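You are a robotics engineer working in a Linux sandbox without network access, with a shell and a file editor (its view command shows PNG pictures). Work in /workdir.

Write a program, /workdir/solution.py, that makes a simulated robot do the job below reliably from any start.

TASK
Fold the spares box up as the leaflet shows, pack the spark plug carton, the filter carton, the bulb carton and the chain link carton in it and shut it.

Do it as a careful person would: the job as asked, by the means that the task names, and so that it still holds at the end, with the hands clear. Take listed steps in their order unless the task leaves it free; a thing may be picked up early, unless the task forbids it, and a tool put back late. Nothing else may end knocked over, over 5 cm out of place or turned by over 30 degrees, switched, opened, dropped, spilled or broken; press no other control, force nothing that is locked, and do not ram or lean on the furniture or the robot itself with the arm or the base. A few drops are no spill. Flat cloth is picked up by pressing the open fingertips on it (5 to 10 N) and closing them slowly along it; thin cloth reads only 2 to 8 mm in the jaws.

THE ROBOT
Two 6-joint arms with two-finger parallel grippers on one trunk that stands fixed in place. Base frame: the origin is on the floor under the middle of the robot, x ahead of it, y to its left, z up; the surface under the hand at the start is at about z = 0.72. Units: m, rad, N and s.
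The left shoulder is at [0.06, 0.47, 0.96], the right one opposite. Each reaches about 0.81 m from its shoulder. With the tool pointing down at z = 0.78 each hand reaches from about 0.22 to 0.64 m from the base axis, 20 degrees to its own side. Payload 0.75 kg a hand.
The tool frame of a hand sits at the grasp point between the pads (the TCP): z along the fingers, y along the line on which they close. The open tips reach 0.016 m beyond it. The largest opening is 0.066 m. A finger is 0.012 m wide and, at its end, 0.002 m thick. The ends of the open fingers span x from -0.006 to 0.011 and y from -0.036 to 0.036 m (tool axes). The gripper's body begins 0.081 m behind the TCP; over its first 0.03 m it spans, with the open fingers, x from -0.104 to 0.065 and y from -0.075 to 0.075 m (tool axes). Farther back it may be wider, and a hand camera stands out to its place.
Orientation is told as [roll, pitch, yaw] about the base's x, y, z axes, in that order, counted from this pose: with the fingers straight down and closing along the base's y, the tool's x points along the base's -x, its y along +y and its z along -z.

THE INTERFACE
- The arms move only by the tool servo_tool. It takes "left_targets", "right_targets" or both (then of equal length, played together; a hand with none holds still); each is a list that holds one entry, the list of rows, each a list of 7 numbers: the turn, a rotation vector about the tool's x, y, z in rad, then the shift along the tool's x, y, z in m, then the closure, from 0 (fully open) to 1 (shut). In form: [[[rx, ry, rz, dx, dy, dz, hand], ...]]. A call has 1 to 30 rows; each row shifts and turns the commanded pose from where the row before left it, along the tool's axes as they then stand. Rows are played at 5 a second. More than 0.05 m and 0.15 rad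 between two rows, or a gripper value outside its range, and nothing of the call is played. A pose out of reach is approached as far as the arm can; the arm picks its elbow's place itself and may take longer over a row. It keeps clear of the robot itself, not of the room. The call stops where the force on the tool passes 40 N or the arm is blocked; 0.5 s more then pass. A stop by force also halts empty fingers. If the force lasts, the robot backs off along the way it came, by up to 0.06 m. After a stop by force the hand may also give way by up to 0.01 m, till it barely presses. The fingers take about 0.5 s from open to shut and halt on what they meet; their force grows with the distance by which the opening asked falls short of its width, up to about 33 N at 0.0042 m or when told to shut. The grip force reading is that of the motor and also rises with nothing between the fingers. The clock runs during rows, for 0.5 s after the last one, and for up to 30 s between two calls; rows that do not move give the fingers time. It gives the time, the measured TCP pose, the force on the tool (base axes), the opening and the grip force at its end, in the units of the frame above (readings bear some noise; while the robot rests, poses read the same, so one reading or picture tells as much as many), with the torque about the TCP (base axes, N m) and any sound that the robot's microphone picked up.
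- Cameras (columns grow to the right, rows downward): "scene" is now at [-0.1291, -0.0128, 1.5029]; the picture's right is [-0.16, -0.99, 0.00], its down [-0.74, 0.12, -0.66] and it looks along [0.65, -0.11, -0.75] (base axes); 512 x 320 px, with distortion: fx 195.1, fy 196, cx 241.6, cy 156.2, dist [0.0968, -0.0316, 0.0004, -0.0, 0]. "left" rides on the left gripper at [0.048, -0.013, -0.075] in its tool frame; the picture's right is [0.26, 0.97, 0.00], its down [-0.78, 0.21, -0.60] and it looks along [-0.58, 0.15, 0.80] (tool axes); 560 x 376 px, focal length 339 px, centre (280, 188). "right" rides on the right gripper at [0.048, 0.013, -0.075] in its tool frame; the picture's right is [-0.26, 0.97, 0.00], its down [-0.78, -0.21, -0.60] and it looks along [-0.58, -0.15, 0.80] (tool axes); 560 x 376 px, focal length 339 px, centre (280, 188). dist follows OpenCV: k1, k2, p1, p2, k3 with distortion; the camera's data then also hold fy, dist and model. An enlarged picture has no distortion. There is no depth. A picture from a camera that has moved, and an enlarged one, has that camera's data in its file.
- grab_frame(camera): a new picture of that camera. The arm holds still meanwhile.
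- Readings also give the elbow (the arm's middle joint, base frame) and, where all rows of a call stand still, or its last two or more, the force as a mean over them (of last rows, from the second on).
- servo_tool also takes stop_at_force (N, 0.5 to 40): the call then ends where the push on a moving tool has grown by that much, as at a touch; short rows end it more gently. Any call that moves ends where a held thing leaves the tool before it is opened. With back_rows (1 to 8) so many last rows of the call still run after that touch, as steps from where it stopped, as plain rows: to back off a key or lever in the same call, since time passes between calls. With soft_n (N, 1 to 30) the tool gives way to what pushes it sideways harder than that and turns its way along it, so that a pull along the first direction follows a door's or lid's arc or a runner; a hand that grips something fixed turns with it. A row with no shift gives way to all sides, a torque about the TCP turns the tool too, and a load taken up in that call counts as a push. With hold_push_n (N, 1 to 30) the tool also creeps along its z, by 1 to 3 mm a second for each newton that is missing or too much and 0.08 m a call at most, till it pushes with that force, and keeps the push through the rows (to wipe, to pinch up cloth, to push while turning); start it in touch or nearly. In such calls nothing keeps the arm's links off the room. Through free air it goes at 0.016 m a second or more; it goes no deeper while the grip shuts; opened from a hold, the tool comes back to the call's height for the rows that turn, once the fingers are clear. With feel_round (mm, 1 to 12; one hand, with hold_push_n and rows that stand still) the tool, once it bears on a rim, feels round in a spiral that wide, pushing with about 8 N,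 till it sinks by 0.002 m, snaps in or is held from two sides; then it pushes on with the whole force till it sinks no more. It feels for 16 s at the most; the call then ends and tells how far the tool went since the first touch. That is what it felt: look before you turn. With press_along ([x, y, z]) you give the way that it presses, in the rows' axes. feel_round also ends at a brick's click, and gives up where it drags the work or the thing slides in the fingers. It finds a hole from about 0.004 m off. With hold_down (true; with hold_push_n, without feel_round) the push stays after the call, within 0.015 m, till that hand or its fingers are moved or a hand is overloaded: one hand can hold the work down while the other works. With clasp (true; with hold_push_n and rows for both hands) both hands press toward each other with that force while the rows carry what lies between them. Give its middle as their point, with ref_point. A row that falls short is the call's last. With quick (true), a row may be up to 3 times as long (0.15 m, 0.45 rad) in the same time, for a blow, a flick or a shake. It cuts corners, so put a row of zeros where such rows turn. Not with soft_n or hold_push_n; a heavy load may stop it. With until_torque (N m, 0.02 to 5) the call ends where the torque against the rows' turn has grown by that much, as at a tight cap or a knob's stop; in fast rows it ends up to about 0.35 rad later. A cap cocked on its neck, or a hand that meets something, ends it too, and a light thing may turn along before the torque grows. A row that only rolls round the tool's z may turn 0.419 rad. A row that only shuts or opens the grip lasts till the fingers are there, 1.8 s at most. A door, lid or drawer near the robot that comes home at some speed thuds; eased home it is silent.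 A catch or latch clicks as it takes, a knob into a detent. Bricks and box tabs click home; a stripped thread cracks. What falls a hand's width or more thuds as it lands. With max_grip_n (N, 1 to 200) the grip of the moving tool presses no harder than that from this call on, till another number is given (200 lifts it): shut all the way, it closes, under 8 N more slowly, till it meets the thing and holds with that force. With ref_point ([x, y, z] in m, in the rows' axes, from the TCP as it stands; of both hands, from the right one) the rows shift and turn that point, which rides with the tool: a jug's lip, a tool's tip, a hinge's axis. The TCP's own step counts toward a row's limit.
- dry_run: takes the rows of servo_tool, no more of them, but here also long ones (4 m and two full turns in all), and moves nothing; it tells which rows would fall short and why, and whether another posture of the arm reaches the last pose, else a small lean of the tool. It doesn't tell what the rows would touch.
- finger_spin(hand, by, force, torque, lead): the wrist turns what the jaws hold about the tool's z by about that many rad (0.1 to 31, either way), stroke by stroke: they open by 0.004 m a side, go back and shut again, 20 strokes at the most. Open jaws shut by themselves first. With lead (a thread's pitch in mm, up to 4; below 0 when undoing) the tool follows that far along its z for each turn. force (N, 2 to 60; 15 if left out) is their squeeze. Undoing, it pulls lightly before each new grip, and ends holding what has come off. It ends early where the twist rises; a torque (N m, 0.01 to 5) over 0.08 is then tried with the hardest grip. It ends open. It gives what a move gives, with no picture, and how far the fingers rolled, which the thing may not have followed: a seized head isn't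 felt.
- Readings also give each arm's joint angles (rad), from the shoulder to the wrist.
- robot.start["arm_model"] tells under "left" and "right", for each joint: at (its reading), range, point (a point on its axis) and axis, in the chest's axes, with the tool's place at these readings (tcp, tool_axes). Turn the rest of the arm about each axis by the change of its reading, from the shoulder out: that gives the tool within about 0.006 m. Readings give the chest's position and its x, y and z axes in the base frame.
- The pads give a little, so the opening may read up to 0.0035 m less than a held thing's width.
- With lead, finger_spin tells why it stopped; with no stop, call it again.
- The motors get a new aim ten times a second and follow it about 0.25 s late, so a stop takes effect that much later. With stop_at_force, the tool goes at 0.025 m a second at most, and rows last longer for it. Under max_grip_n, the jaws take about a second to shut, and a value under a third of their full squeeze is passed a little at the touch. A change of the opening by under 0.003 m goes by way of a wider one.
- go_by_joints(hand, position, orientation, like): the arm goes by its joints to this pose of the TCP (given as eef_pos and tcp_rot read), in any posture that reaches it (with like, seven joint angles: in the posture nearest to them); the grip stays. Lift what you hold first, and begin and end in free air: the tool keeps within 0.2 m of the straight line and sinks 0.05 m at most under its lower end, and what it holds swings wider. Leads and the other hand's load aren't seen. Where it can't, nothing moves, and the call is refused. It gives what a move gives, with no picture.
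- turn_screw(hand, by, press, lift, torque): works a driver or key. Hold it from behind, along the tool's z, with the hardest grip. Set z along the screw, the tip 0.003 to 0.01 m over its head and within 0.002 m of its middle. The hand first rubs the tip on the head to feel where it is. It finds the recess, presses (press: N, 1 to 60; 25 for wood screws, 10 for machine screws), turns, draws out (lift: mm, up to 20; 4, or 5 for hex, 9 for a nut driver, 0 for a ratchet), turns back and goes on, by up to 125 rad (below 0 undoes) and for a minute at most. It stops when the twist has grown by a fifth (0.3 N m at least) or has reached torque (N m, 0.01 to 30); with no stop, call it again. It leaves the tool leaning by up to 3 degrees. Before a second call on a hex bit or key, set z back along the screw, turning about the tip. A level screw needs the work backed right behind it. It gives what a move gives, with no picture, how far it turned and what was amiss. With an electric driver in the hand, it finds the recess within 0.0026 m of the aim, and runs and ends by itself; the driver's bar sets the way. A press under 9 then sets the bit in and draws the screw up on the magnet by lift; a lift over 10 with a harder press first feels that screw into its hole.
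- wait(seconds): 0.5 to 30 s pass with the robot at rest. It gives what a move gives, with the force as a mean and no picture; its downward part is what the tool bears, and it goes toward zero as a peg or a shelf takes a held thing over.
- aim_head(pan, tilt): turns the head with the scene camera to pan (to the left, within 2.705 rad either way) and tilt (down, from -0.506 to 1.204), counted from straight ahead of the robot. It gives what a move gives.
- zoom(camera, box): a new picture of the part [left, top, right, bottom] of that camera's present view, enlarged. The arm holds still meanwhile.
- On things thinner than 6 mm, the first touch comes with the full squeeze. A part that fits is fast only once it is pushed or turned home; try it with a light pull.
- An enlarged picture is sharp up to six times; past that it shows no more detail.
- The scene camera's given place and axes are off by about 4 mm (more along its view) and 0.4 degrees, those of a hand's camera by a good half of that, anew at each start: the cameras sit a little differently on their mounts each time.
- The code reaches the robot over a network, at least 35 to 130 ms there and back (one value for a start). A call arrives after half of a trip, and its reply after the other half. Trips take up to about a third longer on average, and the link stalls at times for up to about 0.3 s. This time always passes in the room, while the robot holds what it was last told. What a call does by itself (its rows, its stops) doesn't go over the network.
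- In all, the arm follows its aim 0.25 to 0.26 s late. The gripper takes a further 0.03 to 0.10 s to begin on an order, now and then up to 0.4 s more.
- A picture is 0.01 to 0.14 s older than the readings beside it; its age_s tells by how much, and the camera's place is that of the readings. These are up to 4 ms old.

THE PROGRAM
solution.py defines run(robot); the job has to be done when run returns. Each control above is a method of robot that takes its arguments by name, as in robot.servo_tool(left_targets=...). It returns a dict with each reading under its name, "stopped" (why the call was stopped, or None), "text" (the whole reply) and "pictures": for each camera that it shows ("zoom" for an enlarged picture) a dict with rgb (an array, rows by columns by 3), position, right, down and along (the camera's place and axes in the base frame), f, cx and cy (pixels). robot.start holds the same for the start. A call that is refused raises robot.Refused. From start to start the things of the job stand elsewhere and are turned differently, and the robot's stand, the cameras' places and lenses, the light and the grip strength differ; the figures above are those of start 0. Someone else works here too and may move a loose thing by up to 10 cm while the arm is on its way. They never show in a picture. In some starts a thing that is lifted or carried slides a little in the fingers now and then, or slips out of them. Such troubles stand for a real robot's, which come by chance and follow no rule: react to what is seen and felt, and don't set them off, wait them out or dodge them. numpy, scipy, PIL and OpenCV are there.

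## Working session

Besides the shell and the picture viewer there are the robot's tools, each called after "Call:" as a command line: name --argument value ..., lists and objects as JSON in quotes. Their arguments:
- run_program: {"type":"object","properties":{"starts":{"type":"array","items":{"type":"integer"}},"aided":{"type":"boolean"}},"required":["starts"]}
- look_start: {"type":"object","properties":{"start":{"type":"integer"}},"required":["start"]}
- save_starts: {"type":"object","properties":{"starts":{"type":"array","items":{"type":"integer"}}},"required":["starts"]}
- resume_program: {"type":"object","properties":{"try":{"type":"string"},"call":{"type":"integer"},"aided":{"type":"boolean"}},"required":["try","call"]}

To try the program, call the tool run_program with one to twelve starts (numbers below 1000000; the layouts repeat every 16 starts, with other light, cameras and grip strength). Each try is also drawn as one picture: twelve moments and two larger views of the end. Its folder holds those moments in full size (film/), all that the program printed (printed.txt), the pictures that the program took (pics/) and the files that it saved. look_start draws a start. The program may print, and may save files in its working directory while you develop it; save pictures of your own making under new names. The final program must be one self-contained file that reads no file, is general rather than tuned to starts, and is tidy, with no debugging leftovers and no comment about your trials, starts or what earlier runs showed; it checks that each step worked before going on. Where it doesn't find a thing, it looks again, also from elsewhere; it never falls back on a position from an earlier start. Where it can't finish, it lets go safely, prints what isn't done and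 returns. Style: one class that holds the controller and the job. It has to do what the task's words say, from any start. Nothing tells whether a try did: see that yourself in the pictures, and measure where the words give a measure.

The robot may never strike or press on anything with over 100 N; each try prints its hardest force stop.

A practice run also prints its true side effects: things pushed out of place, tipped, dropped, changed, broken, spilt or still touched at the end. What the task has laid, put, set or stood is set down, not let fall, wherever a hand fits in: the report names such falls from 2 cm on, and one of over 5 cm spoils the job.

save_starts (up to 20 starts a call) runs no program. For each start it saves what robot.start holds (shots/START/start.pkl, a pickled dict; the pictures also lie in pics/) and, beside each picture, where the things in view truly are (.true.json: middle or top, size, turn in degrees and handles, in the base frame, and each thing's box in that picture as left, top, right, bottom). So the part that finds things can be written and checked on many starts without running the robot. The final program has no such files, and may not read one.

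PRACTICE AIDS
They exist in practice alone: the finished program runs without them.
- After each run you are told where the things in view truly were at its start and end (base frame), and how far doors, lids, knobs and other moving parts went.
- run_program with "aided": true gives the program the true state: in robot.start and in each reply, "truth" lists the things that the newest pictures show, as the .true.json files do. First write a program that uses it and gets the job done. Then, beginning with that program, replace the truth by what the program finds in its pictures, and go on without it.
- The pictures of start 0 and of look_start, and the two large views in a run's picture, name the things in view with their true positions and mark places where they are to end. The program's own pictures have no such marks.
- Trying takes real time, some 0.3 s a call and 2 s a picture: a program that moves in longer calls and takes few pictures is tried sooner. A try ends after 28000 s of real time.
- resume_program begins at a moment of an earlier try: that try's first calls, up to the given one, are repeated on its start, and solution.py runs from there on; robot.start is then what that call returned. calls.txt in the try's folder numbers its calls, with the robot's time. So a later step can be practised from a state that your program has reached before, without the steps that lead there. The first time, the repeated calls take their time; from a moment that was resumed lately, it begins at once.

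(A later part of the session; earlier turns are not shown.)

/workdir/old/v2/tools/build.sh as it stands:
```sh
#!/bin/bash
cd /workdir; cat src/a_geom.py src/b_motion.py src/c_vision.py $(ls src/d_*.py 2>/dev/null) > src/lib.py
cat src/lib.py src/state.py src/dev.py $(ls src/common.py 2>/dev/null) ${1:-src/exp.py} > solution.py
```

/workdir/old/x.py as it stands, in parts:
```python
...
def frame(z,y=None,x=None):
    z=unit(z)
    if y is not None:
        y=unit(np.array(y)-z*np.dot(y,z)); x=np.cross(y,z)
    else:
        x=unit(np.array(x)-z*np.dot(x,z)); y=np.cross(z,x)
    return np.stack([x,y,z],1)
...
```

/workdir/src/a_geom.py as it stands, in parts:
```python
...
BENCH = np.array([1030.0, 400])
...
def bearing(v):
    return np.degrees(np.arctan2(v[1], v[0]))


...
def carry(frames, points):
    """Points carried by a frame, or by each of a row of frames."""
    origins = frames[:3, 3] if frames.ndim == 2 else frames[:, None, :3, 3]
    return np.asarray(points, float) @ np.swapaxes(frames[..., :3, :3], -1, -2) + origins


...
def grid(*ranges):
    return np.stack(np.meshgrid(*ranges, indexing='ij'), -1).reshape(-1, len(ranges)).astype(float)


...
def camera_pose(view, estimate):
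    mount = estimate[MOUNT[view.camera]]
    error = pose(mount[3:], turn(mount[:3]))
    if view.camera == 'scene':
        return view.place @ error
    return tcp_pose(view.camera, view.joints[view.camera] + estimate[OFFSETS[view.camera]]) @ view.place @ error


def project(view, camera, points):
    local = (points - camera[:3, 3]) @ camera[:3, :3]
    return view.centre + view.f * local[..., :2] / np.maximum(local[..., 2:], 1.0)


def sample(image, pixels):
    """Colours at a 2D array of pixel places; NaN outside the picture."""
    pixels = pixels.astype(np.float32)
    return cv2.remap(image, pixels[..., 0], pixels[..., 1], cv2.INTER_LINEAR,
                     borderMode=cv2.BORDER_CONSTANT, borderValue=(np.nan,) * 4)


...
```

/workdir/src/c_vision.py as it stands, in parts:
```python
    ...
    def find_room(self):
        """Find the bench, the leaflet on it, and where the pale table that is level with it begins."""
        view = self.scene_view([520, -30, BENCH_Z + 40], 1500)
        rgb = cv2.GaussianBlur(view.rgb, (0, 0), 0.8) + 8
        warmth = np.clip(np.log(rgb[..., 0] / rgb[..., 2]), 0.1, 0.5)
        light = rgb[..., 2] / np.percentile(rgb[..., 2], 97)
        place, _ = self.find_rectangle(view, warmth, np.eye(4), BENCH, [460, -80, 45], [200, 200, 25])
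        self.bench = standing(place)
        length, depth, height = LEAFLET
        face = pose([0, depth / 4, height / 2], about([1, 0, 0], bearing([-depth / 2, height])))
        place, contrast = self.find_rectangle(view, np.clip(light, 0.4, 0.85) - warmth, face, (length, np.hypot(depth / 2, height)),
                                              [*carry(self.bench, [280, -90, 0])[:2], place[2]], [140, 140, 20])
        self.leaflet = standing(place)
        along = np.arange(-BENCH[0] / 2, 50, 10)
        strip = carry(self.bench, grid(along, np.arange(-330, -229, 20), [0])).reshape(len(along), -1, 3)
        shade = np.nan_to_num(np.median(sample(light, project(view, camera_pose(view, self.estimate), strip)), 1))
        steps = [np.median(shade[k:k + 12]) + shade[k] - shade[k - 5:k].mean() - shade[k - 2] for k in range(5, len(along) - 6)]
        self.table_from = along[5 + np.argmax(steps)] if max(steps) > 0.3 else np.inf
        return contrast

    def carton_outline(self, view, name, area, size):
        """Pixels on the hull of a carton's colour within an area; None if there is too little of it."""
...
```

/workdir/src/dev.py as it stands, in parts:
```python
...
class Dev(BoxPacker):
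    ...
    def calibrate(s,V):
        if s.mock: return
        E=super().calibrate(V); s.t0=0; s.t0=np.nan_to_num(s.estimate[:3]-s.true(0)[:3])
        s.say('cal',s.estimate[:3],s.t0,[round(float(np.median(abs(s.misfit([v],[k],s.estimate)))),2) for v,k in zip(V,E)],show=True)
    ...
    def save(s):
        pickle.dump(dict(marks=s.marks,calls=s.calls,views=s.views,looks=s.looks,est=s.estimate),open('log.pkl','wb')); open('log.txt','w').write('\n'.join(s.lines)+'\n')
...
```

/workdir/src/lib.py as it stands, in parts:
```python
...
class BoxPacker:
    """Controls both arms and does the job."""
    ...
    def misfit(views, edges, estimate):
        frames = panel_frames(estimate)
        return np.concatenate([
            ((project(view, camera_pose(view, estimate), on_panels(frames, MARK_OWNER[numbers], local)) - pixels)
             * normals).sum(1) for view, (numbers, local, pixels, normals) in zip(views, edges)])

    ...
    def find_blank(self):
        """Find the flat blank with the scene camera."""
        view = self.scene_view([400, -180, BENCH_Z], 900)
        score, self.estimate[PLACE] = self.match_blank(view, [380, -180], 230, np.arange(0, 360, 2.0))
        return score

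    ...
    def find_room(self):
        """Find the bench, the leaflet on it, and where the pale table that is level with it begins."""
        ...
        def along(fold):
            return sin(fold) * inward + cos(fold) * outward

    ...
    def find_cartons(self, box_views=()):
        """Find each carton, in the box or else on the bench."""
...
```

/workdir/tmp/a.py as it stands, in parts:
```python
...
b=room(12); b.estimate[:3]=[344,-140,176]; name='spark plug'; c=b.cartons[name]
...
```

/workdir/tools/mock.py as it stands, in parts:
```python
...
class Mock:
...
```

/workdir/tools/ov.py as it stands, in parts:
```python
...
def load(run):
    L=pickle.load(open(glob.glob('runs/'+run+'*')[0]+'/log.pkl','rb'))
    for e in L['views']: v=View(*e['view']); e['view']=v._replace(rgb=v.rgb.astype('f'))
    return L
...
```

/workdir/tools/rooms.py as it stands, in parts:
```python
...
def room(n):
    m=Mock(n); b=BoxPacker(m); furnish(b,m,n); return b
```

```bash
cd /workdir && cat src/g_pack.py src/dev.py src/exp.py src/state.py; cat tools/build.sh tools/mock.py tools/resume.py tools/show.py tools/ov.py; ls tools runs | head -120
```

```text
    def is_packed(self, name):
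        """Whether a carton lies flat in the box, clear of the wings, the tuck and the places still to be filled."""
        carton, frame = self.cartons[name], box_frame(self.estimate)
        outline = seen_from(frame, carry(carton.frame, carton.size * grid(*[np.linspace(-0.5, 0.5, 7)] * 2, [1])))
        if block_gap(outline, [-77, -46, 0], [77, 68, 37]).max() > 0:
            return False
        return all(block_gap(outline[:, :2] - slot, -half, half).min() > 2 for other, (size, _, slot) in CARTONS.items()
                   for half in [np.array(size[1::-1]) / 2] if other not in self.inside())

    def finger_room(self, arm, name, goals):
        """How much room a hand has for goals at a carton, as they are and flipped."""
        rooms = self.ease(arm, goals, np.eye(4)[None], CARTONS)[0]
        for flip in np.flatnonzero(rooms > 0):
            cloud = hand_cloud(placed(np.eye(4), goals, flip)[-1])
            x, y, z = seen_from(box_frame(self.estimate), cloud).T
            outside = np.maximum(np.abs(x) - 86.6, np.abs(y) - 67.5)
            walls = np.maximum(outside * np.sign(outside[0]) - 2, z - 51)
            rooms[flip] = min(rooms[flip], 9 + 3 * min(walls.min(), self.clearance(cloud, [name]), z.min() + 1))
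        return rooms

    def carrying(self, name, arms=ARMS):
        """The best arm and goals for taking a carton and for putting it in its place, and its width in the jaws."""
        carton, best = self.cartons[name], (-np.inf, None)
        slot = box_frame(self.estimate) @ shifted(*CARTONS[name][2], CARD + 0.5)

        def down_to(tip, opening):
            return [Goal(shifted(0, 0, 85) @ tip, opening), Goal(tip, opening)]

        for arm, crosswise, pitch, share in product(arms, (0, 1), (-32, -25, -15, 0, 15, 25, 32), (-1, 0, 1)):
            length, width = carton.size[[crosswise, 1 - crosswise]]
            if width > 46:
                continue
            point = [share * min(length / 2 - 10, 22), 0, max(carton.size[2] - 11, 8)]
            frame = carton.frame @ pose([0, 0, 0], about([0, 0, 1], 90 * crosswise))
            takes = [(down_to(frame @ pose(point, about([1, 0, 0], roll) @ hand_axes(90, 0, pitch)), width + slack),
                      0.5 * abs(roll) + 0.2 * (20 - slack)) for roll in (0, -11, 11, -22, 22) for slack in (20, 10)]
            puts = [(down_to(slot @ pose([aside, 0, 0], about([0, 0, 1], yaw)) @ pose(point, hand_axes(90, 0, pitch)), width + 6),
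                     abs(aside)) for yaw in (90, -90) for aside in (0, -3, 3)]
            for flip, ends in enumerate(zip(*[self.easiest(arm, name, options) for options in (takes, puts)])):
                merit = sum(end[0] for end in ends) - 0.1 * abs(pitch) - 3 * abs(share) - 2 * crosswise
                if merit > best[0]:
                    best = merit, (arm, *[placed(np.eye(4), end[1], flip) for end in ends], width)
        return best[1]

    def easiest(self, arm, name, options):
        """Of options, each of goals and a cost: the best one's merit and goals, as they are and flipped."""
        rooms = np.array([self.finger_room(arm, name, goals) for goals, _ in options])
        merits = np.where(rooms > 0, np.minimum(rooms, 20) - [[cost] for _, cost in options], -np.inf)
        return [(merit.max(), options[merit.argmax()][0]) for merit in merits.T]

    def fetch(self, arm, name):
        """Take a carton, after a close look at it, and set it in the box."""
        for _ in range(3):
            way = self.carrying(name, [arm])
            if not way:
                return
            before, q = self.cartons[name].frame, solve_arm(arm, way[1][0].pose)
            self.travel(arm, min(self.outlooks(arm, carry(before, [0, 0, 15]), 125, (0, 15, 28)),
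                                    key=lambda goal: np.linalg.norm(solve_arm(arm, goal.pose) - q)))
            carton = self.fit_carton(name, [self.hand_view(arm)], before, (300, 300), [before[2, 3] - BENCH_Z])
            if not carton:
                return
            self.cartons[name] = carton
            if np.linalg.norm((carton.frame - before)[:3, 3]) < 12:
                break
        way = self.carrying(name, [arm])
        if not way:
            return
        _, take, put, width = way

        def held():
            return width - 6 < self.opening(arm) < width + 6

        self.travel(arm, take[0])
        for step in (lambda: self.go(arm, take[1], speed=90) and self.go(arm, take[1]._replace(opening=0), rest=4),
                     lambda: self.go(arm, take[0]._replace(opening=0), speed=90),
                     lambda: self.travel(arm, put[0]._replace(opening=0)),
                     lambda: self.go(arm, put[1]._replace(opening=0), speed=70, rest=1)):
            if not (step() and held()):
                return self.rise(arm, width + 8)
        self.go(arm, put[1], put[1], put[1], put[0], speed=90)

    def pack(self):
        for _ in range(16):
            self.go_home('left')
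            self.find_cartons(self.look((0, 0, 20), []))
            left_out = [name for name in CARTONS if not self.is_packed(name)]
            if not left_out:
                return
            left_out.sort(key=lambda name: np.linalg.norm(self.cartons[name].frame[:2, 3] - self.estimate[:2]))
            for name in left_out:
                way = self.carrying(name)
                if way:
                    if way[0] == 'left':
                        self.go_home('right')
                    self.fetch(way[0], name)
                    break
            else:
                self.make_room([self.packing_tasks(left_out), [self.shutting_task()]])
        raise Trouble(f'the {" and the ".join(left_out)} carton could not be packed')

    def shut(self):
        for _ in range(4):
            self.attempt([[self.shutting_task()]])
            if self.angle('lid') > 84:
                return
        raise Trouble('the lid does not stay shut')


import pickle,traceback
np.set_printoptions(precision=1, suppress=True, linewidth=200)
SN={1:'right ',-1:'left '}
TN={n:'spares box '+({'front':'front wall','rim':'wall top','inner':'inner wall','back':'back wall','lid':'lid','tuck':'lid flap'}[n] if isinstance(n,str) else SN[n[1]]+n[0].replace('wing','lid wing')) for n in HINGE}
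def short(n): return n[:3] if isinstance(n,str) else ''.join(w[0] for w in n[0].split())+'+-'[n[1]<0]
class Spy:
    def __init__(s, robot): s.r=robot; s.start=robot.start; s.Refused=robot.Refused; s.truth={}; s.new={}; s.when={}; s.n=0; s.note(robot.start)
    def note(s,r):
        if r.get('pictures'): s.new={t['name']:t for t in r.get('truth',[])}; s.truth.update(s.new); s.when.update(dict.fromkeys(s.new,s.n))
    def __getattr__(s,k):
        def f(**a):
            r=getattr(s.r,k)(**a); s.n+=1; s.note(r); return r
        return f
class Dev(BoxPacker):
    TRUE=True; PEEK=(); loud=False
    def __init__(s, robot):
        s.calls=[]; s.views=[]; s.looks=[]; s.marks={}; s.tag=''; s.mock=hasattr(robot,'qs'); s.lines=[]; s.ws=[]
        super().__init__(Spy(robot))
    def say(s,*a,show=False):
        l='%d t%.0f '%(s.robot.n,s.reply['t'])+' '.join(map(str,a)); s.lines.append(l)
        if show or s.mock: print(l)
    def servo(s,**a):
        super().servo(**a); r=s.reply
        s.calls.append(dict(tag=s.tag,n=s.robot.n,arms=[k for k in ARMS if k+'_targets' in a],r={k:v for k,v in r.items() if k not in('pictures','truth')},sent=dict(s.sent),aim=dict(s.aim),trend=dict(s.trend),goal={k:tuple(g) for k,g in s.goal.items()}))
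        snd=[l for l in r['text'].split('\n') if 'heard' in l]
        if snd: s.say('   SOUND',snd)
        if r['stopped']: s.say('   STOP',r['stopped'])
    def go(s,arm,*g,**k):
        ok=super().go(arm,*g,**k)
        if k.get('rest',0)>=3: s.ws.append(round(s.opening(arm),1))
        if s.loud: s.show(arm)
        if s.tag in s.PEEK and k.get('speed')!=240 and not s.mock:
            s.scene_view(carry(box_frame(s.estimate),[0,0,50]),380); s.say('   peek',s.angles(s.true(s.robot.n)),'w %.1f'%s.opening(arm))
        return ok
    def show(s,a):
        B=box_frame(s.estimate)[:3,:3]; g=s.goal[a]; T=s.tip(a)
        s.say('   ',a[0],'err',B.T@(T-g.pose)[:3,3],'rot',np.degrees(B.T@g.pose[:3,:3]@step_between(g.pose,T)[0]),'F',B.T@s.reply[a+'_ft_force'],'w %.1f g %.0f'%(s.opening(a),s.reply[a+'_gripper_force']))
    def view(s,camera,picture):
        v=super().view(camera,picture)
        s.views.append(dict(tag=s.tag,n=s.robot.n,view=tuple(v._replace(rgb=v.rgb.astype('uint8'))),truth=s.robot.new,est=s.estimate.copy(),w={a:s.opening(a) for a in ARMS})); return v
    def true(s,since):
        e=np.full(17,np.nan); T={k:t for k,t in s.robot.truth.items() if s.robot.when[k]>=since}; b=T.get('spares box')
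        if b: e[:3]=np.r_[1000*np.array(b['centre'][:2]),b['yaw']]+getattr(s,'t0',0); e[2]=(e[2]-s.estimate[2]+180)%360-180+s.estimate[2]
        for n,i in HINGE.items(): e[i]=T.get(TN[n],{'now':np.nan})['now']
        return e
    def angles(s,e): return ' '.join('%s%.0f'%(short(n),e[i]) for n,i in HINGE.items() if abs(e[i])>.5)
    def calibrate(s,V):
        if s.mock: return
        E=super().calibrate(V); s.t0=0; s.t0=np.nan_to_num(s.estimate[:3]-s.true(0)[:3])
        s.say('cal',s.estimate[:3],s.t0,[round(float(np.median(abs(s.misfit([v],[k],s.estimate)))),2) for v,k in zip(V,E)],show=True)
    def measure(s,views,hinges):
        if s.mock: s.say(s.tag,s.estimate[:3]); return
        prior=s.estimate.copy(); t=s.true(s.robot.n-len(views)+1)
        if hasattr(BoxPacker,'measure'): super().measure(views,hinges)
        s.looks.append(dict(tag=s.tag,n=s.robot.n,views=list(range(len(s.views)-len(views),len(s.views))),prior=prior,true=t,hinges=list(hinges),got=s.estimate.copy()))
        d=s.estimate[:17]-t
        if s.TRUE: s.estimate[:17]=np.where(np.isnan(t),s.estimate[:17],t)
        s.say(s.tag,s.ws,s.estimate[:3],'moved',(s.estimate-prior)[:3],s.angles(np.where(abs(s.estimate-getattr(s,'last',0))>2.5,s.estimate,0)),*(() if s.TRUE else ('| ERR',d[:3],s.angles(np.where(abs(d)>4,d,0))))); s.ws=[]; s.last=s.estimate.copy(); s.mark()
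    def attempt(s,stages):
        s.tag=stages[0][0].name; return super().attempt(stages)
    def make_room(s,stages):
        s.tag='move'; return super().make_room(stages)
    def perform(s,strokes):
        ok=super().perform(strokes)
        if not ok: s.say('FAILED',s.tag,s.ws,show=True)
        return ok
    def fetch(s,arm,name):
        s.tag=name; s.mark(); return super().fetch(arm,name)
    def fit_carton(s,name,*a):
        c=super().fit_carton(name,*a); t=s.robot.truth.get(name+' carton')
        if c and t and s.robot.when[name+' carton']>=s.robot.n-2:
            e=carry(c.frame,[0,0,c.size[2]/2])-1000*np.array(t['centre'])-np.r_[s.t0[:2],0]; y=(bearing(c.frame[:,0])-t['yaw']+90)%180-90
            if abs(e).max()>2.5 or abs(y)>4 or name==s.tag: s.say('   ',name,'err',e,'%.0f'%y,c.size,'in box',seen_from(box_frame(s.estimate),c.frame[:3,3]))
        return c
    def mark(s):
        d={k:v for k,v in vars(s).items() if k not in('robot','reply','calls','views','marks','looks','lines','mock')}; d['goal']={k:tuple(g) for k,g in s.goal.items()}; d['cartons']={k:tuple(g) for k,g in s.cartons.items()}
        d['scene']=dict(s.scene,rgb=np.zeros((320,512,0))); s.marks[s.robot.n]=pickle.dumps((d,s.robot.truth,s.robot.when,s.robot.n,{k:v for k,v in s.reply.items() if k not in('pictures','truth')}))
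    def restore(s,b):
        d,s.robot.truth,s.robot.when,s.robot.n,s.reply=pickle.loads(b); d['goal']={k:Goal(*g) for k,g in d['goal'].items()}; d['cartons']={k:Carton(*g) for k,g in d['cartons'].items()}; vars(s).update(d)
    def save(s):
        pickle.dump(dict(marks=s.marks,calls=s.calls,views=s.views,looks=s.looks,est=s.estimate),open('log.pkl','wb')); open('log.txt','w').write('\n'.join(s.lines)+'\n')
def run(robot):
    x=Dev(robot)
    if STATE: x.restore(__import__('base64').b64decode(STATE))
    try: experiment(x)
    except Exception: x.say(traceback.format_exc()[-700:],show=True)
    finally: x.save()
def experiment(x):
    x.survey(); x.fold_box(); x.pack(); x.PEEK=['shut the lid']; x.shut()
STATE=None
#!/bin/bash
cd /workdir; cat src/[a-h]_*.py > src/lib.py
cat src/lib.py src/state.py src/dev.py ${1:-src/exp.py} > solution.py
"""Kinematic stand-in for the robot: checks reach and row sizes of solution.py offline."""
import sys,runpy,json,glob,pickle,io,contextlib,os; sys.path.insert(0,'src')
from lib import *
class Mock:
    class Refused(Exception): pass
    def __init__(s,n):
        s.start=pickle.load(open(f'shots/{n}/start.pkl','rb')); b=BoxPacker(s); s.T={a:b.read_tcp(a) for a in ARMS}; s.g={a:0 for a in ARMS}
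        tr={}
        for f in glob.glob(f'shots/{n}/pics/*.true.json'):
            for t in json.load(open(f))['things']: tr[t['name']]=t
        s.tr=tr; s.truth=list(tr.values()); s.start['truth']=s.truth; s.t=0; s.qs={a:[b.read_joints(a)] for a in ARMS}
    def rep(s):
        r=dict(s.start,text='',pictures={},t=s.t)
        for a in ARMS:
            T=s.T[a]; q=s.qs[a][-1]*([-1,1,1,-1,1,-1] if a=='left' else 1)
            r[a+'_eef_pos']=T[:3,3]/1000; r[a+'_tcp_rot']=Rotation.from_matrix(T[:3,:3]@hand_axes(90)).as_euler('xyz'); r[a+'_opening']=max(.002,(1-s.g[a])*.066); r[a+'_mean force']=r[a+'_ft_force']=[0,0,0]
            r[a+'_joint angles']=np.insert(q,2,0)
        return r
    def add(s,a):
        q=solve_arm(a,s.T[a]@pose(TIP,np.eye(3)))
        s.qs[a].append(q)
    def go_by_joints(s,hand,position,orientation):
        s.T[hand]=pose(1000*np.array(position),Rotation.from_euler('xyz',orientation).as_matrix()@hand_axes(90)); s.add(hand); return s.rep()
    def servo_tool(s,**k):
        for a in ARMS:
            R=k.get(a+'_targets',[[]])[0]; assert len(R)<=30
            for r in R:
                assert np.linalg.norm(r[:3])<=.15 and np.linalg.norm(r[3:6])<=.05 and 0<=r[6]<=1,r
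                s.T[a]=s.T[a]@pose(1000*np.array(r[3:6]),turn(r[:3])); s.g[a]=r[6]; s.add(a)
        s.t+=.5+.2*max(len(k.get(a+'_targets',[[]])[0]) for a in ARMS)
        return s.rep()
    def wait(s,**k): return s.rep()
    dry_run=aim_head=wait
    def grab_frame(s,camera,**k): return dict(pictures={camera:s.start['pictures'][camera],'zoom':s.start['pictures'][camera]},truth=s.truth)
    zoom=grab_frame
if __name__=='__main__':
    sys.path.insert(0,'tools'); from rooms import furnish
    g=runpy.run_path('solution.py'); D=g['Dev']; time.sleep=lambda t:setattr(m,'t',m.t+t)
    class W(float): __lt__=__gt__=lambda s,o:True
    def fb(s): furnish(s,m,N); return 1
    def fetch(s,arm,name,f=D.fetch):
        _,take,put,w=s.carrying(name,[arm]); c=s.cartons[name]; f(s,arm,name); s.say('  ',arm,name,'w',w,'lean',np.degrees(np.arcsin(-put[1].pose[:3,2]@box_frame(s.estimate)[:3,1])).round(),'roll',np.degrees(np.arcsin(take[1].pose[2,1])).round(),s.finger_room(arm,name,take)[0].round(),s.finger_room(arm,name,put)[0].round())
        F=put[1].pose@np.linalg.inv(take[1].pose)@c.frame; s.cartons[name]=c._replace(frame=standing([*carry(F,[0,0,10])[:2],bearing(F[:,0])]))
    D.find_blank=D.find_room=fb; D.find_cartons=D.save=lambda *a:0; D.opening=lambda s,a:W(5); D.fit_carton=lambda s,name,*a:s.cartons[name]; D.fetch=fetch; D.box_stays=lambda *a:True
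    for N in map(int,sys.argv[1].split(',')):
        m=Mock(N); o=io.StringIO(); t0=time.time()
        if g['STATE']:
            d=pickle.loads(__import__('base64').b64decode(g['STATE'])); m.T=dict(d[0]['sent']); m.qs={a:[d[0]['aim'][a]] for a in ARMS}; m.truth=list(d[1].values())
        with contextlib.redirect_stdout(o): g['run'](m)
        o=o.getvalue()
        print(o if len(sys.argv)>2 else ' '.join(dict.fromkeys(re.sub(r'\.\d? *',' ',l[l.index('['):]) for l in o.split('\n') if ' move [' in l))+('\n'+o[-500:] if 'Error' in o or 'Trouble' in o or 'Not done' in o else ''))
        print('layout',N,'t %.0f cpu %.0f'%(m.t,time.time()-t0))
import sys,glob,pickle,base64
S=None
if sys.argv[1]!='none':
    M=pickle.load(open(glob.glob('runs/'+sys.argv[1]+'*')[0]+'/log.pkl','rb'))['marks']; S=base64.b64encode(M[int(sys.argv[2])]).decode()
open('src/state.py','w').write('STATE=%r\n'%S)
"""show.py FROM TO [cols] [scale] [run] : montage of logged views with call numbers FROM..TO (or a comma list as FROM, TO=0)"""
import sys,pickle,glob; sys.path.insert(0,'src')
from lib import *
from PIL import Image
a=sys.argv[1:]+[None]*3; R=glob.glob('runs/'+a[4]+'*')[0] if a[4] else sorted(glob.glob('runs/*'))[-1]; cols=int(a[2] or 3); sc=float(a[3] or .8)
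L=pickle.load(open(R+'/log.pkl','rb'))['views']
pick=[int(k) for k in a[0].split(',')] if a[1]=='0' else range(int(a[0]),int(a[1])+1)
W,H=int(512*sc),int(320*sc); out=[]
for e in L:
    if e['n'] in pick:
        im=cv2.resize(e['view'][1],(W,H),interpolation=cv2.INTER_AREA if sc<1 else cv2.INTER_CUBIC); t='%d %s'%(e['n'],e['tag'])
        cv2.putText(im,t,(3,14),0,.5,(0,0,0),3); cv2.putText(im,t,(3,14),0,.5,(255,255,0),1); out.append(im)
out+=[0*out[0]]*(-len(out)%cols)
Image.fromarray(np.vstack([np.hstack(out[i:i+cols]) for i in range(0,len(out),cols)])).save('tmp/m.png'); print(R)
import sys,pickle,glob; sys.path.insert(0,'src'); sys.path.insert(0,'tools')
from mock import *
from PIL import Image
np.set_printoptions(precision=1, suppress=True, linewidth=200)
def load(run):
    L=pickle.load(open(glob.glob('runs/'+run+'*')[0]+'/log.pkl','rb'))
    for e in L['views']: v=View(*e['view']); e['view']=v._replace(rgb=v.rgb.astype('f'))
    return L
def draw(v,est,sc=2,w=None):
    im=cv2.resize(v.rgb.astype('uint8'),None,fx=sc,fy=sc,interpolation=cv2.INTER_CUBIC); C=camera_pose(v,est)
    px=lambda P:np.clip((project(v,C,P)+.5)*sc*16-8,-1e6,1e6).astype(np.int32)
    for F,p in zip(panel_frames(est),PANELS.values()):
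        for a,b in zip(p.outline,np.roll(p.outline,1,0)):
            P=carry(F,np.linspace(a,b,12)+[0,0,1.4]); P=P[(P-C[:3,3])@C[:3,2]>10]
            if len(P)>1: cv2.polylines(im,[px(P)],False,(0,80,255),1,cv2.LINE_AA,4)
    for a in (w or {}):
        T=tip_pose(a,v.joints[a]+est[OFFSETS[a]])
        for s in (1,-1): cv2.polylines(im,[px(carry(T,[[-5,s*w[a]/2,0],[5,s*w[a]/2,0],[5,s*(w[a]/2+2),0],[-5,s*(w[a]/2+2),0]]))],True,(0,255,0),1,cv2.LINE_AA,4)
    return im
runs:
002_start0
003_start0
004_start0
005_start8
006_start11
007_start11
008_start11
009_start11
010_start11
011_start11
012_start10
013_start11
014_start11
015_start14
015_start8
016_start14
017_start14
018_start14
019_start14
020_start0
021_start8
022_start2
023_start8
024_start8
025_start6
026_start15
027_start15
028_start15
029_start15
030_start15
031_start15
032_start15
033_start15
034_start15
035_start15
036_start15
037_start15
038_start15
039_start15
040_start15
041_start15
042_start15
043_start15
044_start15
045_start15
046_start15
047_start15
048_start15
050_start1
050_start10
050_start12
050_start15
050_start4
050_start6

tools:
all.sh
build.sh
cal1.py
cal2.py
calls.py
end.py
geom.py
ident.py
keep.py
keepfit.py
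last.sh
maps.py
mock.py
mont.py
ortho.py
ov.py
rect.py
rectg.py
resume.py
rooms.py
show.py
starts.py
sv.py
t_find.py
top.py
where.py
```

```bash
cd /workdir && sed -i "s/s.mock=hasattr(robot,'qs')/s.mock=type(robot).__name__=='Mock'/" src/dev.py && cat runs/050_start15/printed.txt | head -20; cat runs/050_start15/log.txt | head -5; cat tools/rooms.py; cat > tools/t_survey.py <<'E'
import sys; sys.path.insert(0,'tools')
from ov import *
from rooms import room
for run in sys.argv[1:]:
    L=load(run); N=int(run.split('start')[1]); V=[e for e in L['views']]; b=BoxPacker(Mock(N%16)); b.scene=b.reply['pictures']['scene']
    T={}
    for e in V: T.update(e['truth'])
    it=iter(V); t0=time.time()
    b.scene_view=lambda *a:V[0]['view']; b.find_room(); t1=time.time()
    b.scene_view=lambda *a:V[1]['view']; sc=b.find_blank(); p0=b.estimate[:3].copy(); t2=time.time()
    vs=[e['view'] for e in V[2:14]]; E=b.calibrate(vs); t3=time.time()
    tb=V[2]['truth']['spares box']; tp=np.r_[1000*np.array(tb['centre'][:2]),tb['yaw']]
    tb=V[13]['truth']['spares box']; tq=np.r_[1000*np.array(tb['centre'][:2]),tb['yaw']]
    print(run,'score %.2f'%sc,'first',p0-tp,'cal',b.estimate[:3]-tp,'moved',tq-tp,[(len(k[0]),round(float(np.median(abs(b.misfit([v],[k],b.estimate)))),2)) for v,k in zip(vs,E)],'cpu %.1f %.1f %.1f'%(t1-t0,t2-t1,t3-t2))
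    print('   off',np.degrees(b.estimate[17:29]))
    b.scene_view=lambda *a:V[14]['view']; c=b.find_room(); R=room(N%16)
    print('   room',c,b.bench[:2,3],bearing(b.bench[:,0]).round(),b.leaflet[:2,3],bearing(b.leaflet[:,0]).round(),b.table_from,'true',R)
    b.scene_view=lambda *a:V[15]['view']; b.find_cartons()
    for n,c in b.cartons.items():
        t=V[15]['truth'].get(n+' carton') or T[n+' carton']; print('     ',n,carry(c.frame,[0,0,c.size[2]/2])-1000*np.array(t['centre']),round((bearing(c.frame[:,0])-t['yaw']+90)%180-90),c.size)
E
tools/build.sh; python tools/t_survey.py 050_start15 050_start6 050_start1 050_start10 050_start4 050_start12
```

```text
35 t69 File "solution.py", line 1410, in experiment
    x.survey(); x.fold_box(); x.pack(); x.PEEK=['shut the lid']; x.shut()
    ~~~~~~~~^^
  File "solution.py", line 1077, in survey
    self.find_cartons()
    ~~~~~~~~~~~~~~~~~^^
  File "solution.py", line 1095, in find_cartons
    or self.fit_carton(name, views, self.bench, BENCH + 60))
       ~~~~~~~~~~~~~~~^^^^^^^^^^^^^^^^^^^^^^^^^^^^^^^^^^^^^
  File "solution.py", line 1393, in fit_carton
    e=carry(c.frame,[0,0,c.size[2]/2])-1000*np.array(t['centre'])-np.r_[s.t0[:2],0]; y=(bearing(c.frame[:,0])-t['yaw']+90)%180-90
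                                                                        ^^^^
AttributeError: 'Dev' object has no attribute 't0'

35 t69 File "solution.py", line 1410, in experiment
    x.survey(); x.fold_box(); x.pack(); x.PEEK=['shut the lid']; x.shut()
    ~~~~~~~~^^
  File "solution.py", line 1077, in survey
    self.find_cartons()
import sys; sys.path.insert(0,'tools')
from ov import *
LEAF=[(779,88,44),(695,30,49),(697,5,45),(676,53,45),(795,125,49),(746,-18,45),(613,90,42),(700,8,45),(700,3,45),(735,47,44.5),(707,80,45),(778,90,45),(676,-18,45),(710,85,45),(742,38,44),(787,85,45)]
BEN={1:(428,-120),4:(537,-14),6:(350,-42)}
def furnish(b,m,n):
    n%=16; t=m.tr['spares box']; b.estimate[:3]=np.r_[1000*np.array(t['centre'][:2]),t['yaw']]
    b.leaflet=standing(LEAF[n]); b.bench=standing([*BEN.get(n,np.array(LEAF[n][:2])-[267,129]),45]); b.table_from=-200; b.packed=[]
    b.cartons={k:Carton(standing(np.r_[1000*np.array(m.tr[k+' carton']['centre'][:2]),m.tr[k+' carton']['yaw']]),np.array(CARTONS[k][0],float)) for k in CARTONS}
def room(n):
    m=Mock(n); b=BoxPacker(m); furnish(b,m,n); return b
050_start15 score 0.52 first [ 2. -3.  0.] cal [ 1.8 -0.4 -0.5] moved [0. 0. 0.] [(404, 0.12), (241, 0.24), (306, 0.21), (320, 0.37), (371, 0.21), (399, 0.26), (346, 0.22), (241, 0.97), (329, 0.19), (370, 0.25), (308, 0.27), (405, 0.11)] cpu 0.9 1.8 2.4
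   off [-0.7  0.6 -0.4  2.3 -0.5 -3.2 -0.9  0.1 -0.2  2.3  0.4  2.4]
   room 0.20103717089190865 [506.7 -51.5] 45.0 [773.   74.5] 45.0 -185.0 true <lib.BoxPacker object at 0x7f75c66cd480>
      filter [ 2.2 -1.7  0. ] -1 [60. 32. 22.]
      spark plug [ 3.9 -0.6  0. ] -1 [85. 24. 22.]
      bulb [ 2.2 -1.7  0. ] 8 [45. 28. 20.]
      chain link [ 4.8 -1.1  0. ] -1 [40. 30. 18.]
050_start6 score 0.33 first [11.  3.  1.] cal [-0.1  0.7 -0.3] moved [0. 0. 0.] [(251, 0.07), (196, 0.19), (239, 0.18), (293, 0.2), (283, 0.21), (294, 0.18), (295, 0.3), (162, 0.23), (137, 1.36), (226, 0.69), (224, 0.23), (250, 0.07)] cpu 0.9 2.0 2.6
   off [ 0.5 -0.1 -0.1 -0.8  0.8 -0.8 -0.4 -0.4  0.6  1.6 -0.6 -3.9]
   room 0.21522915841390677 [365.1 -51.5] 45.0 [598.9  76.7] 42.0 -195.0 true <lib.BoxPacker object at 0x7f75ad8bde10>
      filter [1.6 1.3 0. ] -1 [60. 32. 22.]
      spark plug [-0.4  0.4  0. ] 0 [85. 24. 22.]
      bulb [0.5 0.4 0. ] -1 [45. 28. 20.]
      chain link [-0.3  0.3  0. ] 5 [40. 30. 18.]
050_start1 score 0.52 first [ 2. -3.  0.] cal [ 1.8 -0.4 -0.5] moved [0. 0. 0.] [(404, 0.12), (241, 0.24), (306, 0.21), (320, 0.37), (371, 0.21), (399, 0.26), (346, 0.22), (241, 0.97), (329, 0.19), (370, 0.25), (308, 0.27), (405, 0.11)] cpu 0.8 1.9 2.6
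   off [-0.7  0.6 -0.4  2.3 -0.5 -3.2 -0.9  0.1 -0.2  2.3  0.4  2.4]
   room 0.20103717089190865 [506.7 -51.5] 45.0 [773.   74.5] 45.0 -185.0 true <lib.BoxPacker object at 0x7f75b3da7d40>
      filter [ 2.2 -1.7  0. ] -1 [60. 32. 22.]
      spark plug [ 3.9 -0.6  0. ] -1 [85. 24. 22.]
      bulb [ 2.2 -1.7  0. ] 8 [45. 28. 20.]
      chain link [ 4.8 -1.1  0. ] -1 [40. 30. 18.]
050_start10 score 0.36 first [ 1. -8. -1.] cal [ 0.5 -3.1 -0. ] moved [0. 0. 0.] [(291, 0.1), (238, 0.3), (243, 0.64), (336, 0.2), (275, 0.19), (382, 0.19), (239, 0.31), (305, 0.42), (166, 0.55), (318, 0.26), (209, 0.41), (292, 0.09)] cpu 1.3 2.0 2.7
   off [ 0.9 -0.1 -0.2 -1.9  1.2  2.1  0.4  0.5 -0.4 -2.4  1.3 -1.5]
   room 0.2165728997355069 [431.5 -55.9] 45.0 [698.7  72.6] 45.0 -185.0 true <lib.BoxPacker object at 0x7f75c6527310>
      filter [ 0.  -2.7  0. ] 4 [60. 32. 22.]
      spark plug [-4.1 -4.6  0. ] -3 [85. 24. 22.]
      bulb [-1.2 -2.8  0. ] 4 [45. 28. 20.]
      chain link [-1.2 -3.1  0. ] -5 [40. 30. 18.]
050_start4 score 0.40 first [10.  1. -1.] cal [-0.1  0.8  0.4] moved [0. 0. 0.] [(318, 0.12), (189, 0.48), (237, 0.38), (214, 0.28), (265, 0.19), (350, 0.3), (321, 0.25), (199, 0.21), (313, 0.2), (213, 0.22), (269, 0.32), (318, 0.12)] cpu 0.9 2.3 2.7
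   off [-0.2  0.3 -0.4  1.9  1.5 -1.2  0.5  0.2 -0.  -1.  -0.5  1. ]
   room 0.2281002203565246 [536.6 -15.1] 45.0 [771.6 121.5] 50.0 -185.0 true <lib.BoxPacker object at 0x7f75c6685d30>
      filter [-5.7  1.5  0. ] -2 [60. 32. 22.]
      spark plug [-4.9  1.2  0. ] 2 [85. 24. 22.]
      bulb [-6.4  1.4  0. ] 9 [45. 28. 20.]
      chain link [-7.9  0.8  0. ] -3 [40. 30. 18.]
050_start12 score 0.36 first [ 5. 11.  0.] cal [-1.5 -2.8 -0.7] moved [0. 0. 0.] [(263, 0.08), (202, 0.35), (252, 0.46), (227, 0.22), (291, 0.15), (340, 0.29), (243, 0.68), (225, 0.29), (218, 0.66), (195, 0.24), (276, 0.37), (263, 0.08)] cpu 0.9 2.1 2.8
   off [-1.2  1.  -0.6  2.3 -2.5  0.5 -0.4  0.2 -0.2 -1.9  1.5 -0.9]
   room 0.2287137545632302 [ 401.  -159.1] 44.0 [668.5 -35.4] 44.0 -465.0 true <lib.BoxPacker object at 0x7f75ad5517f0>
      filter [ 1.1 -4.4  0. ] 2 [60. 32. 22.]
      spark plug [ 2.4 -7.3  0. ] 0 [85. 24. 22.]
      bulb [ 2.4 -5.3  0. ] 0 [45. 28. 20.]
      chain link [ 1.9 -5.4  0. ] 2 [40. 30. 18.]
```

```bash
cd /workdir && sed -i "s|glob.glob('runs/'+run+'\*')\[0\]|sorted(glob.glob('runs/'+run+'*'))[0]|" tools/ov.py && sed -i "s|glob.glob('runs/'+sys.argv\[1\]+'\*')\[0\]|sorted(glob.glob('runs/'+sys.argv[1]+'*'))[0]|" tools/resume.py && sed -i "s|glob.glob('runs/'+a\[4\]+'\*')\[0\]|sorted(glob.glob('runs/'+a[4]+'*'))[0]|" tools/show.py && python - <<'E'
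import sys; sys.path.insert(0,'tools')
from ov import *
out=[]
for r in ['050_start12','050_start1','050_start6','050_start4']:
    L=load(r); out.append(L['views'][14]['view'].rgb.astype('uint8')); print(out[-1].shape)
Image.fromarray(np.vstack([np.hstack(out[:2]),np.hstack(out[2:])])).save('tmp/m.png')
E
```

```text
(320, 512, 3)
(320, 512, 3)
(320, 512, 3)
(320, 512, 3)
```

View /workdir/tmp/m.png

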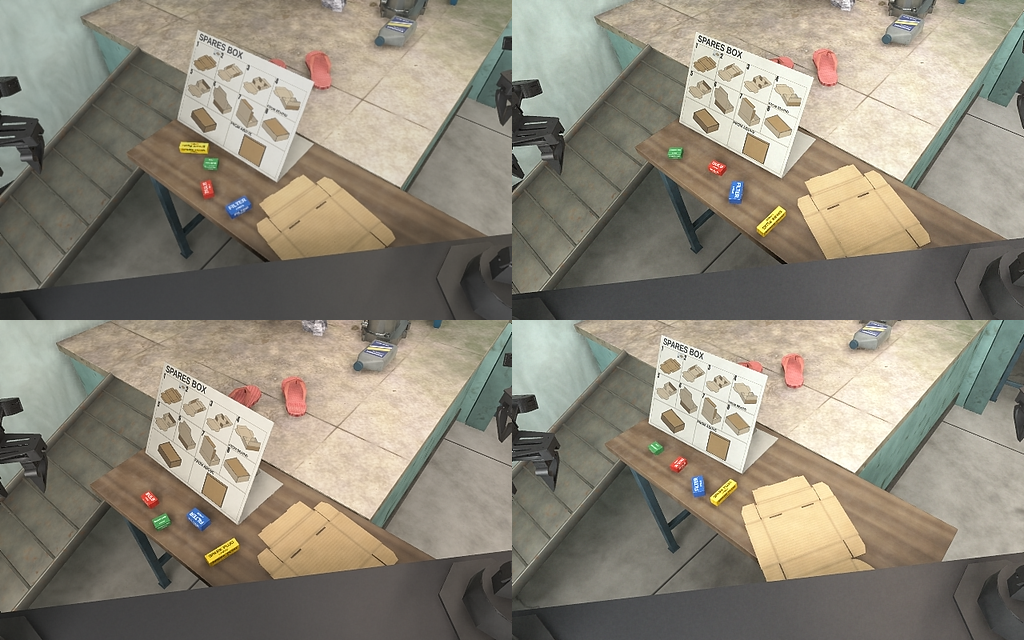

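```bash
cd /workdir && python - <<'E'
s=open('src/c_vision.py').read()
a=s.index("        along = np.arange(-BENCH[0] / 2, 50, 10)"); b=s.index("        return contrast\n\n    def carton_outline")
s=s[:a]+'''        along = np.arange(-60, -BENCH[0] / 2, -5)
        strip = carry(self.bench, grid(along, np.arange(-330, -229, 20), [0])).reshape(len(along), -1, 3)
        red = np.nan_to_num(np.median(sample(rgb[..., 0], project(view, camera_pose(view, self.estimate), strip)), 1))
        self.table_from = along[np.argmax(red < 0.75 * np.median(red[:20]))] + 10
'''+s[b:]
open('src/c_vision.py','w').write(s)
E
tools/build.sh; python tools/t_survey.py 050_start15 050_start6 050_start1 050_start10 050_start4 050_start12 | grep -E "room|start1 "; python tools/mock.py 15,4 v | tail -80
```

```text
   room 0.20103717089190865 [506.7 -51.5] 45.0 [773.   74.5] 45.0 -195.0 true <lib.BoxPacker object at 0x7f68996cd480>
   room 0.21522915841390677 [365.1 -51.5] 45.0 [598.9  76.7] 42.0 -195.0 true <lib.BoxPacker object at 0x7f68808c1e10>
050_start1 score 0.35 first [-6. -4.  0.] cal [ 8.1  2.6 -0.2] moved [0. 0. 0.] [(284, 0.1), (229, 0.34), (256, 0.18), (282, 0.55), (319, 0.66), (386, 0.37), (283, 0.32), (276, 0.18), (283, 0.32), (172, 0.31), (264, 0.25), (283, 0.1)] cpu 0.8 1.7 2.5
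   room 0.22815439836639498 [ 443.6 -116.5] 45.0 [688.7  16. ] 50.0 -200.0 true <lib.BoxPacker object at 0x7f6886dabd40>
   room 0.2165728997355069 [431.5 -55.9] 45.0 [698.7  72.6] 45.0 -190.0 true <lib.BoxPacker object at 0x7f6899523310>
   room 0.2281002203565246 [536.6 -15.1] 45.0 [771.6 121.5] 50.0 -190.0 true <lib.BoxPacker object at 0x7f6899685d30>
   room 0.2287137545632302 [ 401.  -159.1] 44.0 [668.5 -35.4] 44.0 -195.0 true <lib.BoxPacker object at 0x7f68805ad7f0>
42 t79 raise a side [ 487. -185.  144.]
50 t90 move [ 380. -212.  144.]
58 t118 fold up a side [ 380. -212.  144.]
66 t131 move [ 434. -212.  135.]
75 t148 raise a side [ 434. -212.  135.]
83 t176 fold up a side [ 434. -212.  135.]
91 t205 fold in an ear [ 434. -212.  135.]
99 t233 fold in an ear [ 434. -212.  135.]
107 t261 fold in an ear [ 434. -212.  135.]
115 t290 fold in an ear [ 434. -212.  135.]
124 t313 move [ 380. -266.    0.]
135 t351 raise the front wall [ 380. -266.    0.]
148 t392 fold the inner wall over [ 380. -266.    0.]
158 t422 crease the back wall [ 380. -266.    0.]
168 t446 move [ 542. -194.  117.]
176 t478 fold up a wing [ 542. -194.  117.]
184 t509 fold up a wing [ 542. -194.  117.]
192 t524 move [344. -68. 180.]
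201 t557 fold up the tuck [344. -68. 180.]
211 t592 raise the back wall [344. -68. 180.]
215 t594 raise the back wall [344. -68. 180.]
223 t611    left spark plug w 24.0 lean -15.0 roll -11.0 24.0 16.0
228 t622 spark plug [344. -68. 180.]
236 t639    left filter w 32.0 lean -15.0 roll -11.0 21.0 13.0
241 t650 filter [344. -68. 180.]
250 t672    left chain link w 30.0 lean -25.0 roll 0.0 21.0 22.0
256 t687 chain link [344. -68. 180.]
264 t705    left bulb w 28.0 lean -32.0 roll 11.0 8.0 18.0
269 t716 bulb [344. -68. 180.]
286 t768 shut the lid [344. -68. 180.]

layout 15 t 768 cpu 63
45 t100 raise a side [ 362. -111.  105.]
53 t128 fold up a side [ 362. -111.  105.]
61 t142 move [ 434. -176.  132.]
70 t160 raise a side [ 434. -176.  132.]
78 t188 fold up a side [ 434. -176.  132.]
87 t226 fold in an ear [ 434. -176.  132.]
95 t255 fold in an ear [ 434. -176.  132.]
103 t285 fold in an ear [ 434. -176.  132.]
111 t315 fold in an ear [ 434. -176.  132.]
120 t337 move [ 380. -248.    6.]
131 t375 raise the front wall [ 380. -248.    6.]
144 t416 fold the inner wall over [ 380. -248.    6.]
153 t446 crease the back wall [ 380. -248.    6.]
163 t469 move [ 542. -194.  114.]
171 t502 fold up a wing [ 542. -194.  114.]
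179 t533 fold up a wing [ 542. -194.  114.]
187 t548 move [362. -50. 186.]
195 t580 fold up the tuck [362. -50. 186.]
205 t616 raise the back wall [362. -50. 186.]
209 t618 raise the back wall [362. -50. 186.]
216 t634    left spark plug w 24.0 lean -15.0 roll 0.0 28.0 16.0
221 t644 spark plug [362. -50. 186.]
229 t661    left filter w 32.0 lean -15.0 roll 0.0 34.0 16.0
234 t671 filter [362. -50. 186.]
243 t696    left bulb w 28.0 lean -25.0 roll 0.0 20.0 21.0
248 t708 bulb [362. -50. 186.]
256 t726    left chain link w 40.0 lean -32.0 roll 11.0 10.0 14.0
261 t737 chain link [362. -50. 186.]
277 t788 shut the lid [362. -50. 186.]

layout 4 t 788 cpu 73
```

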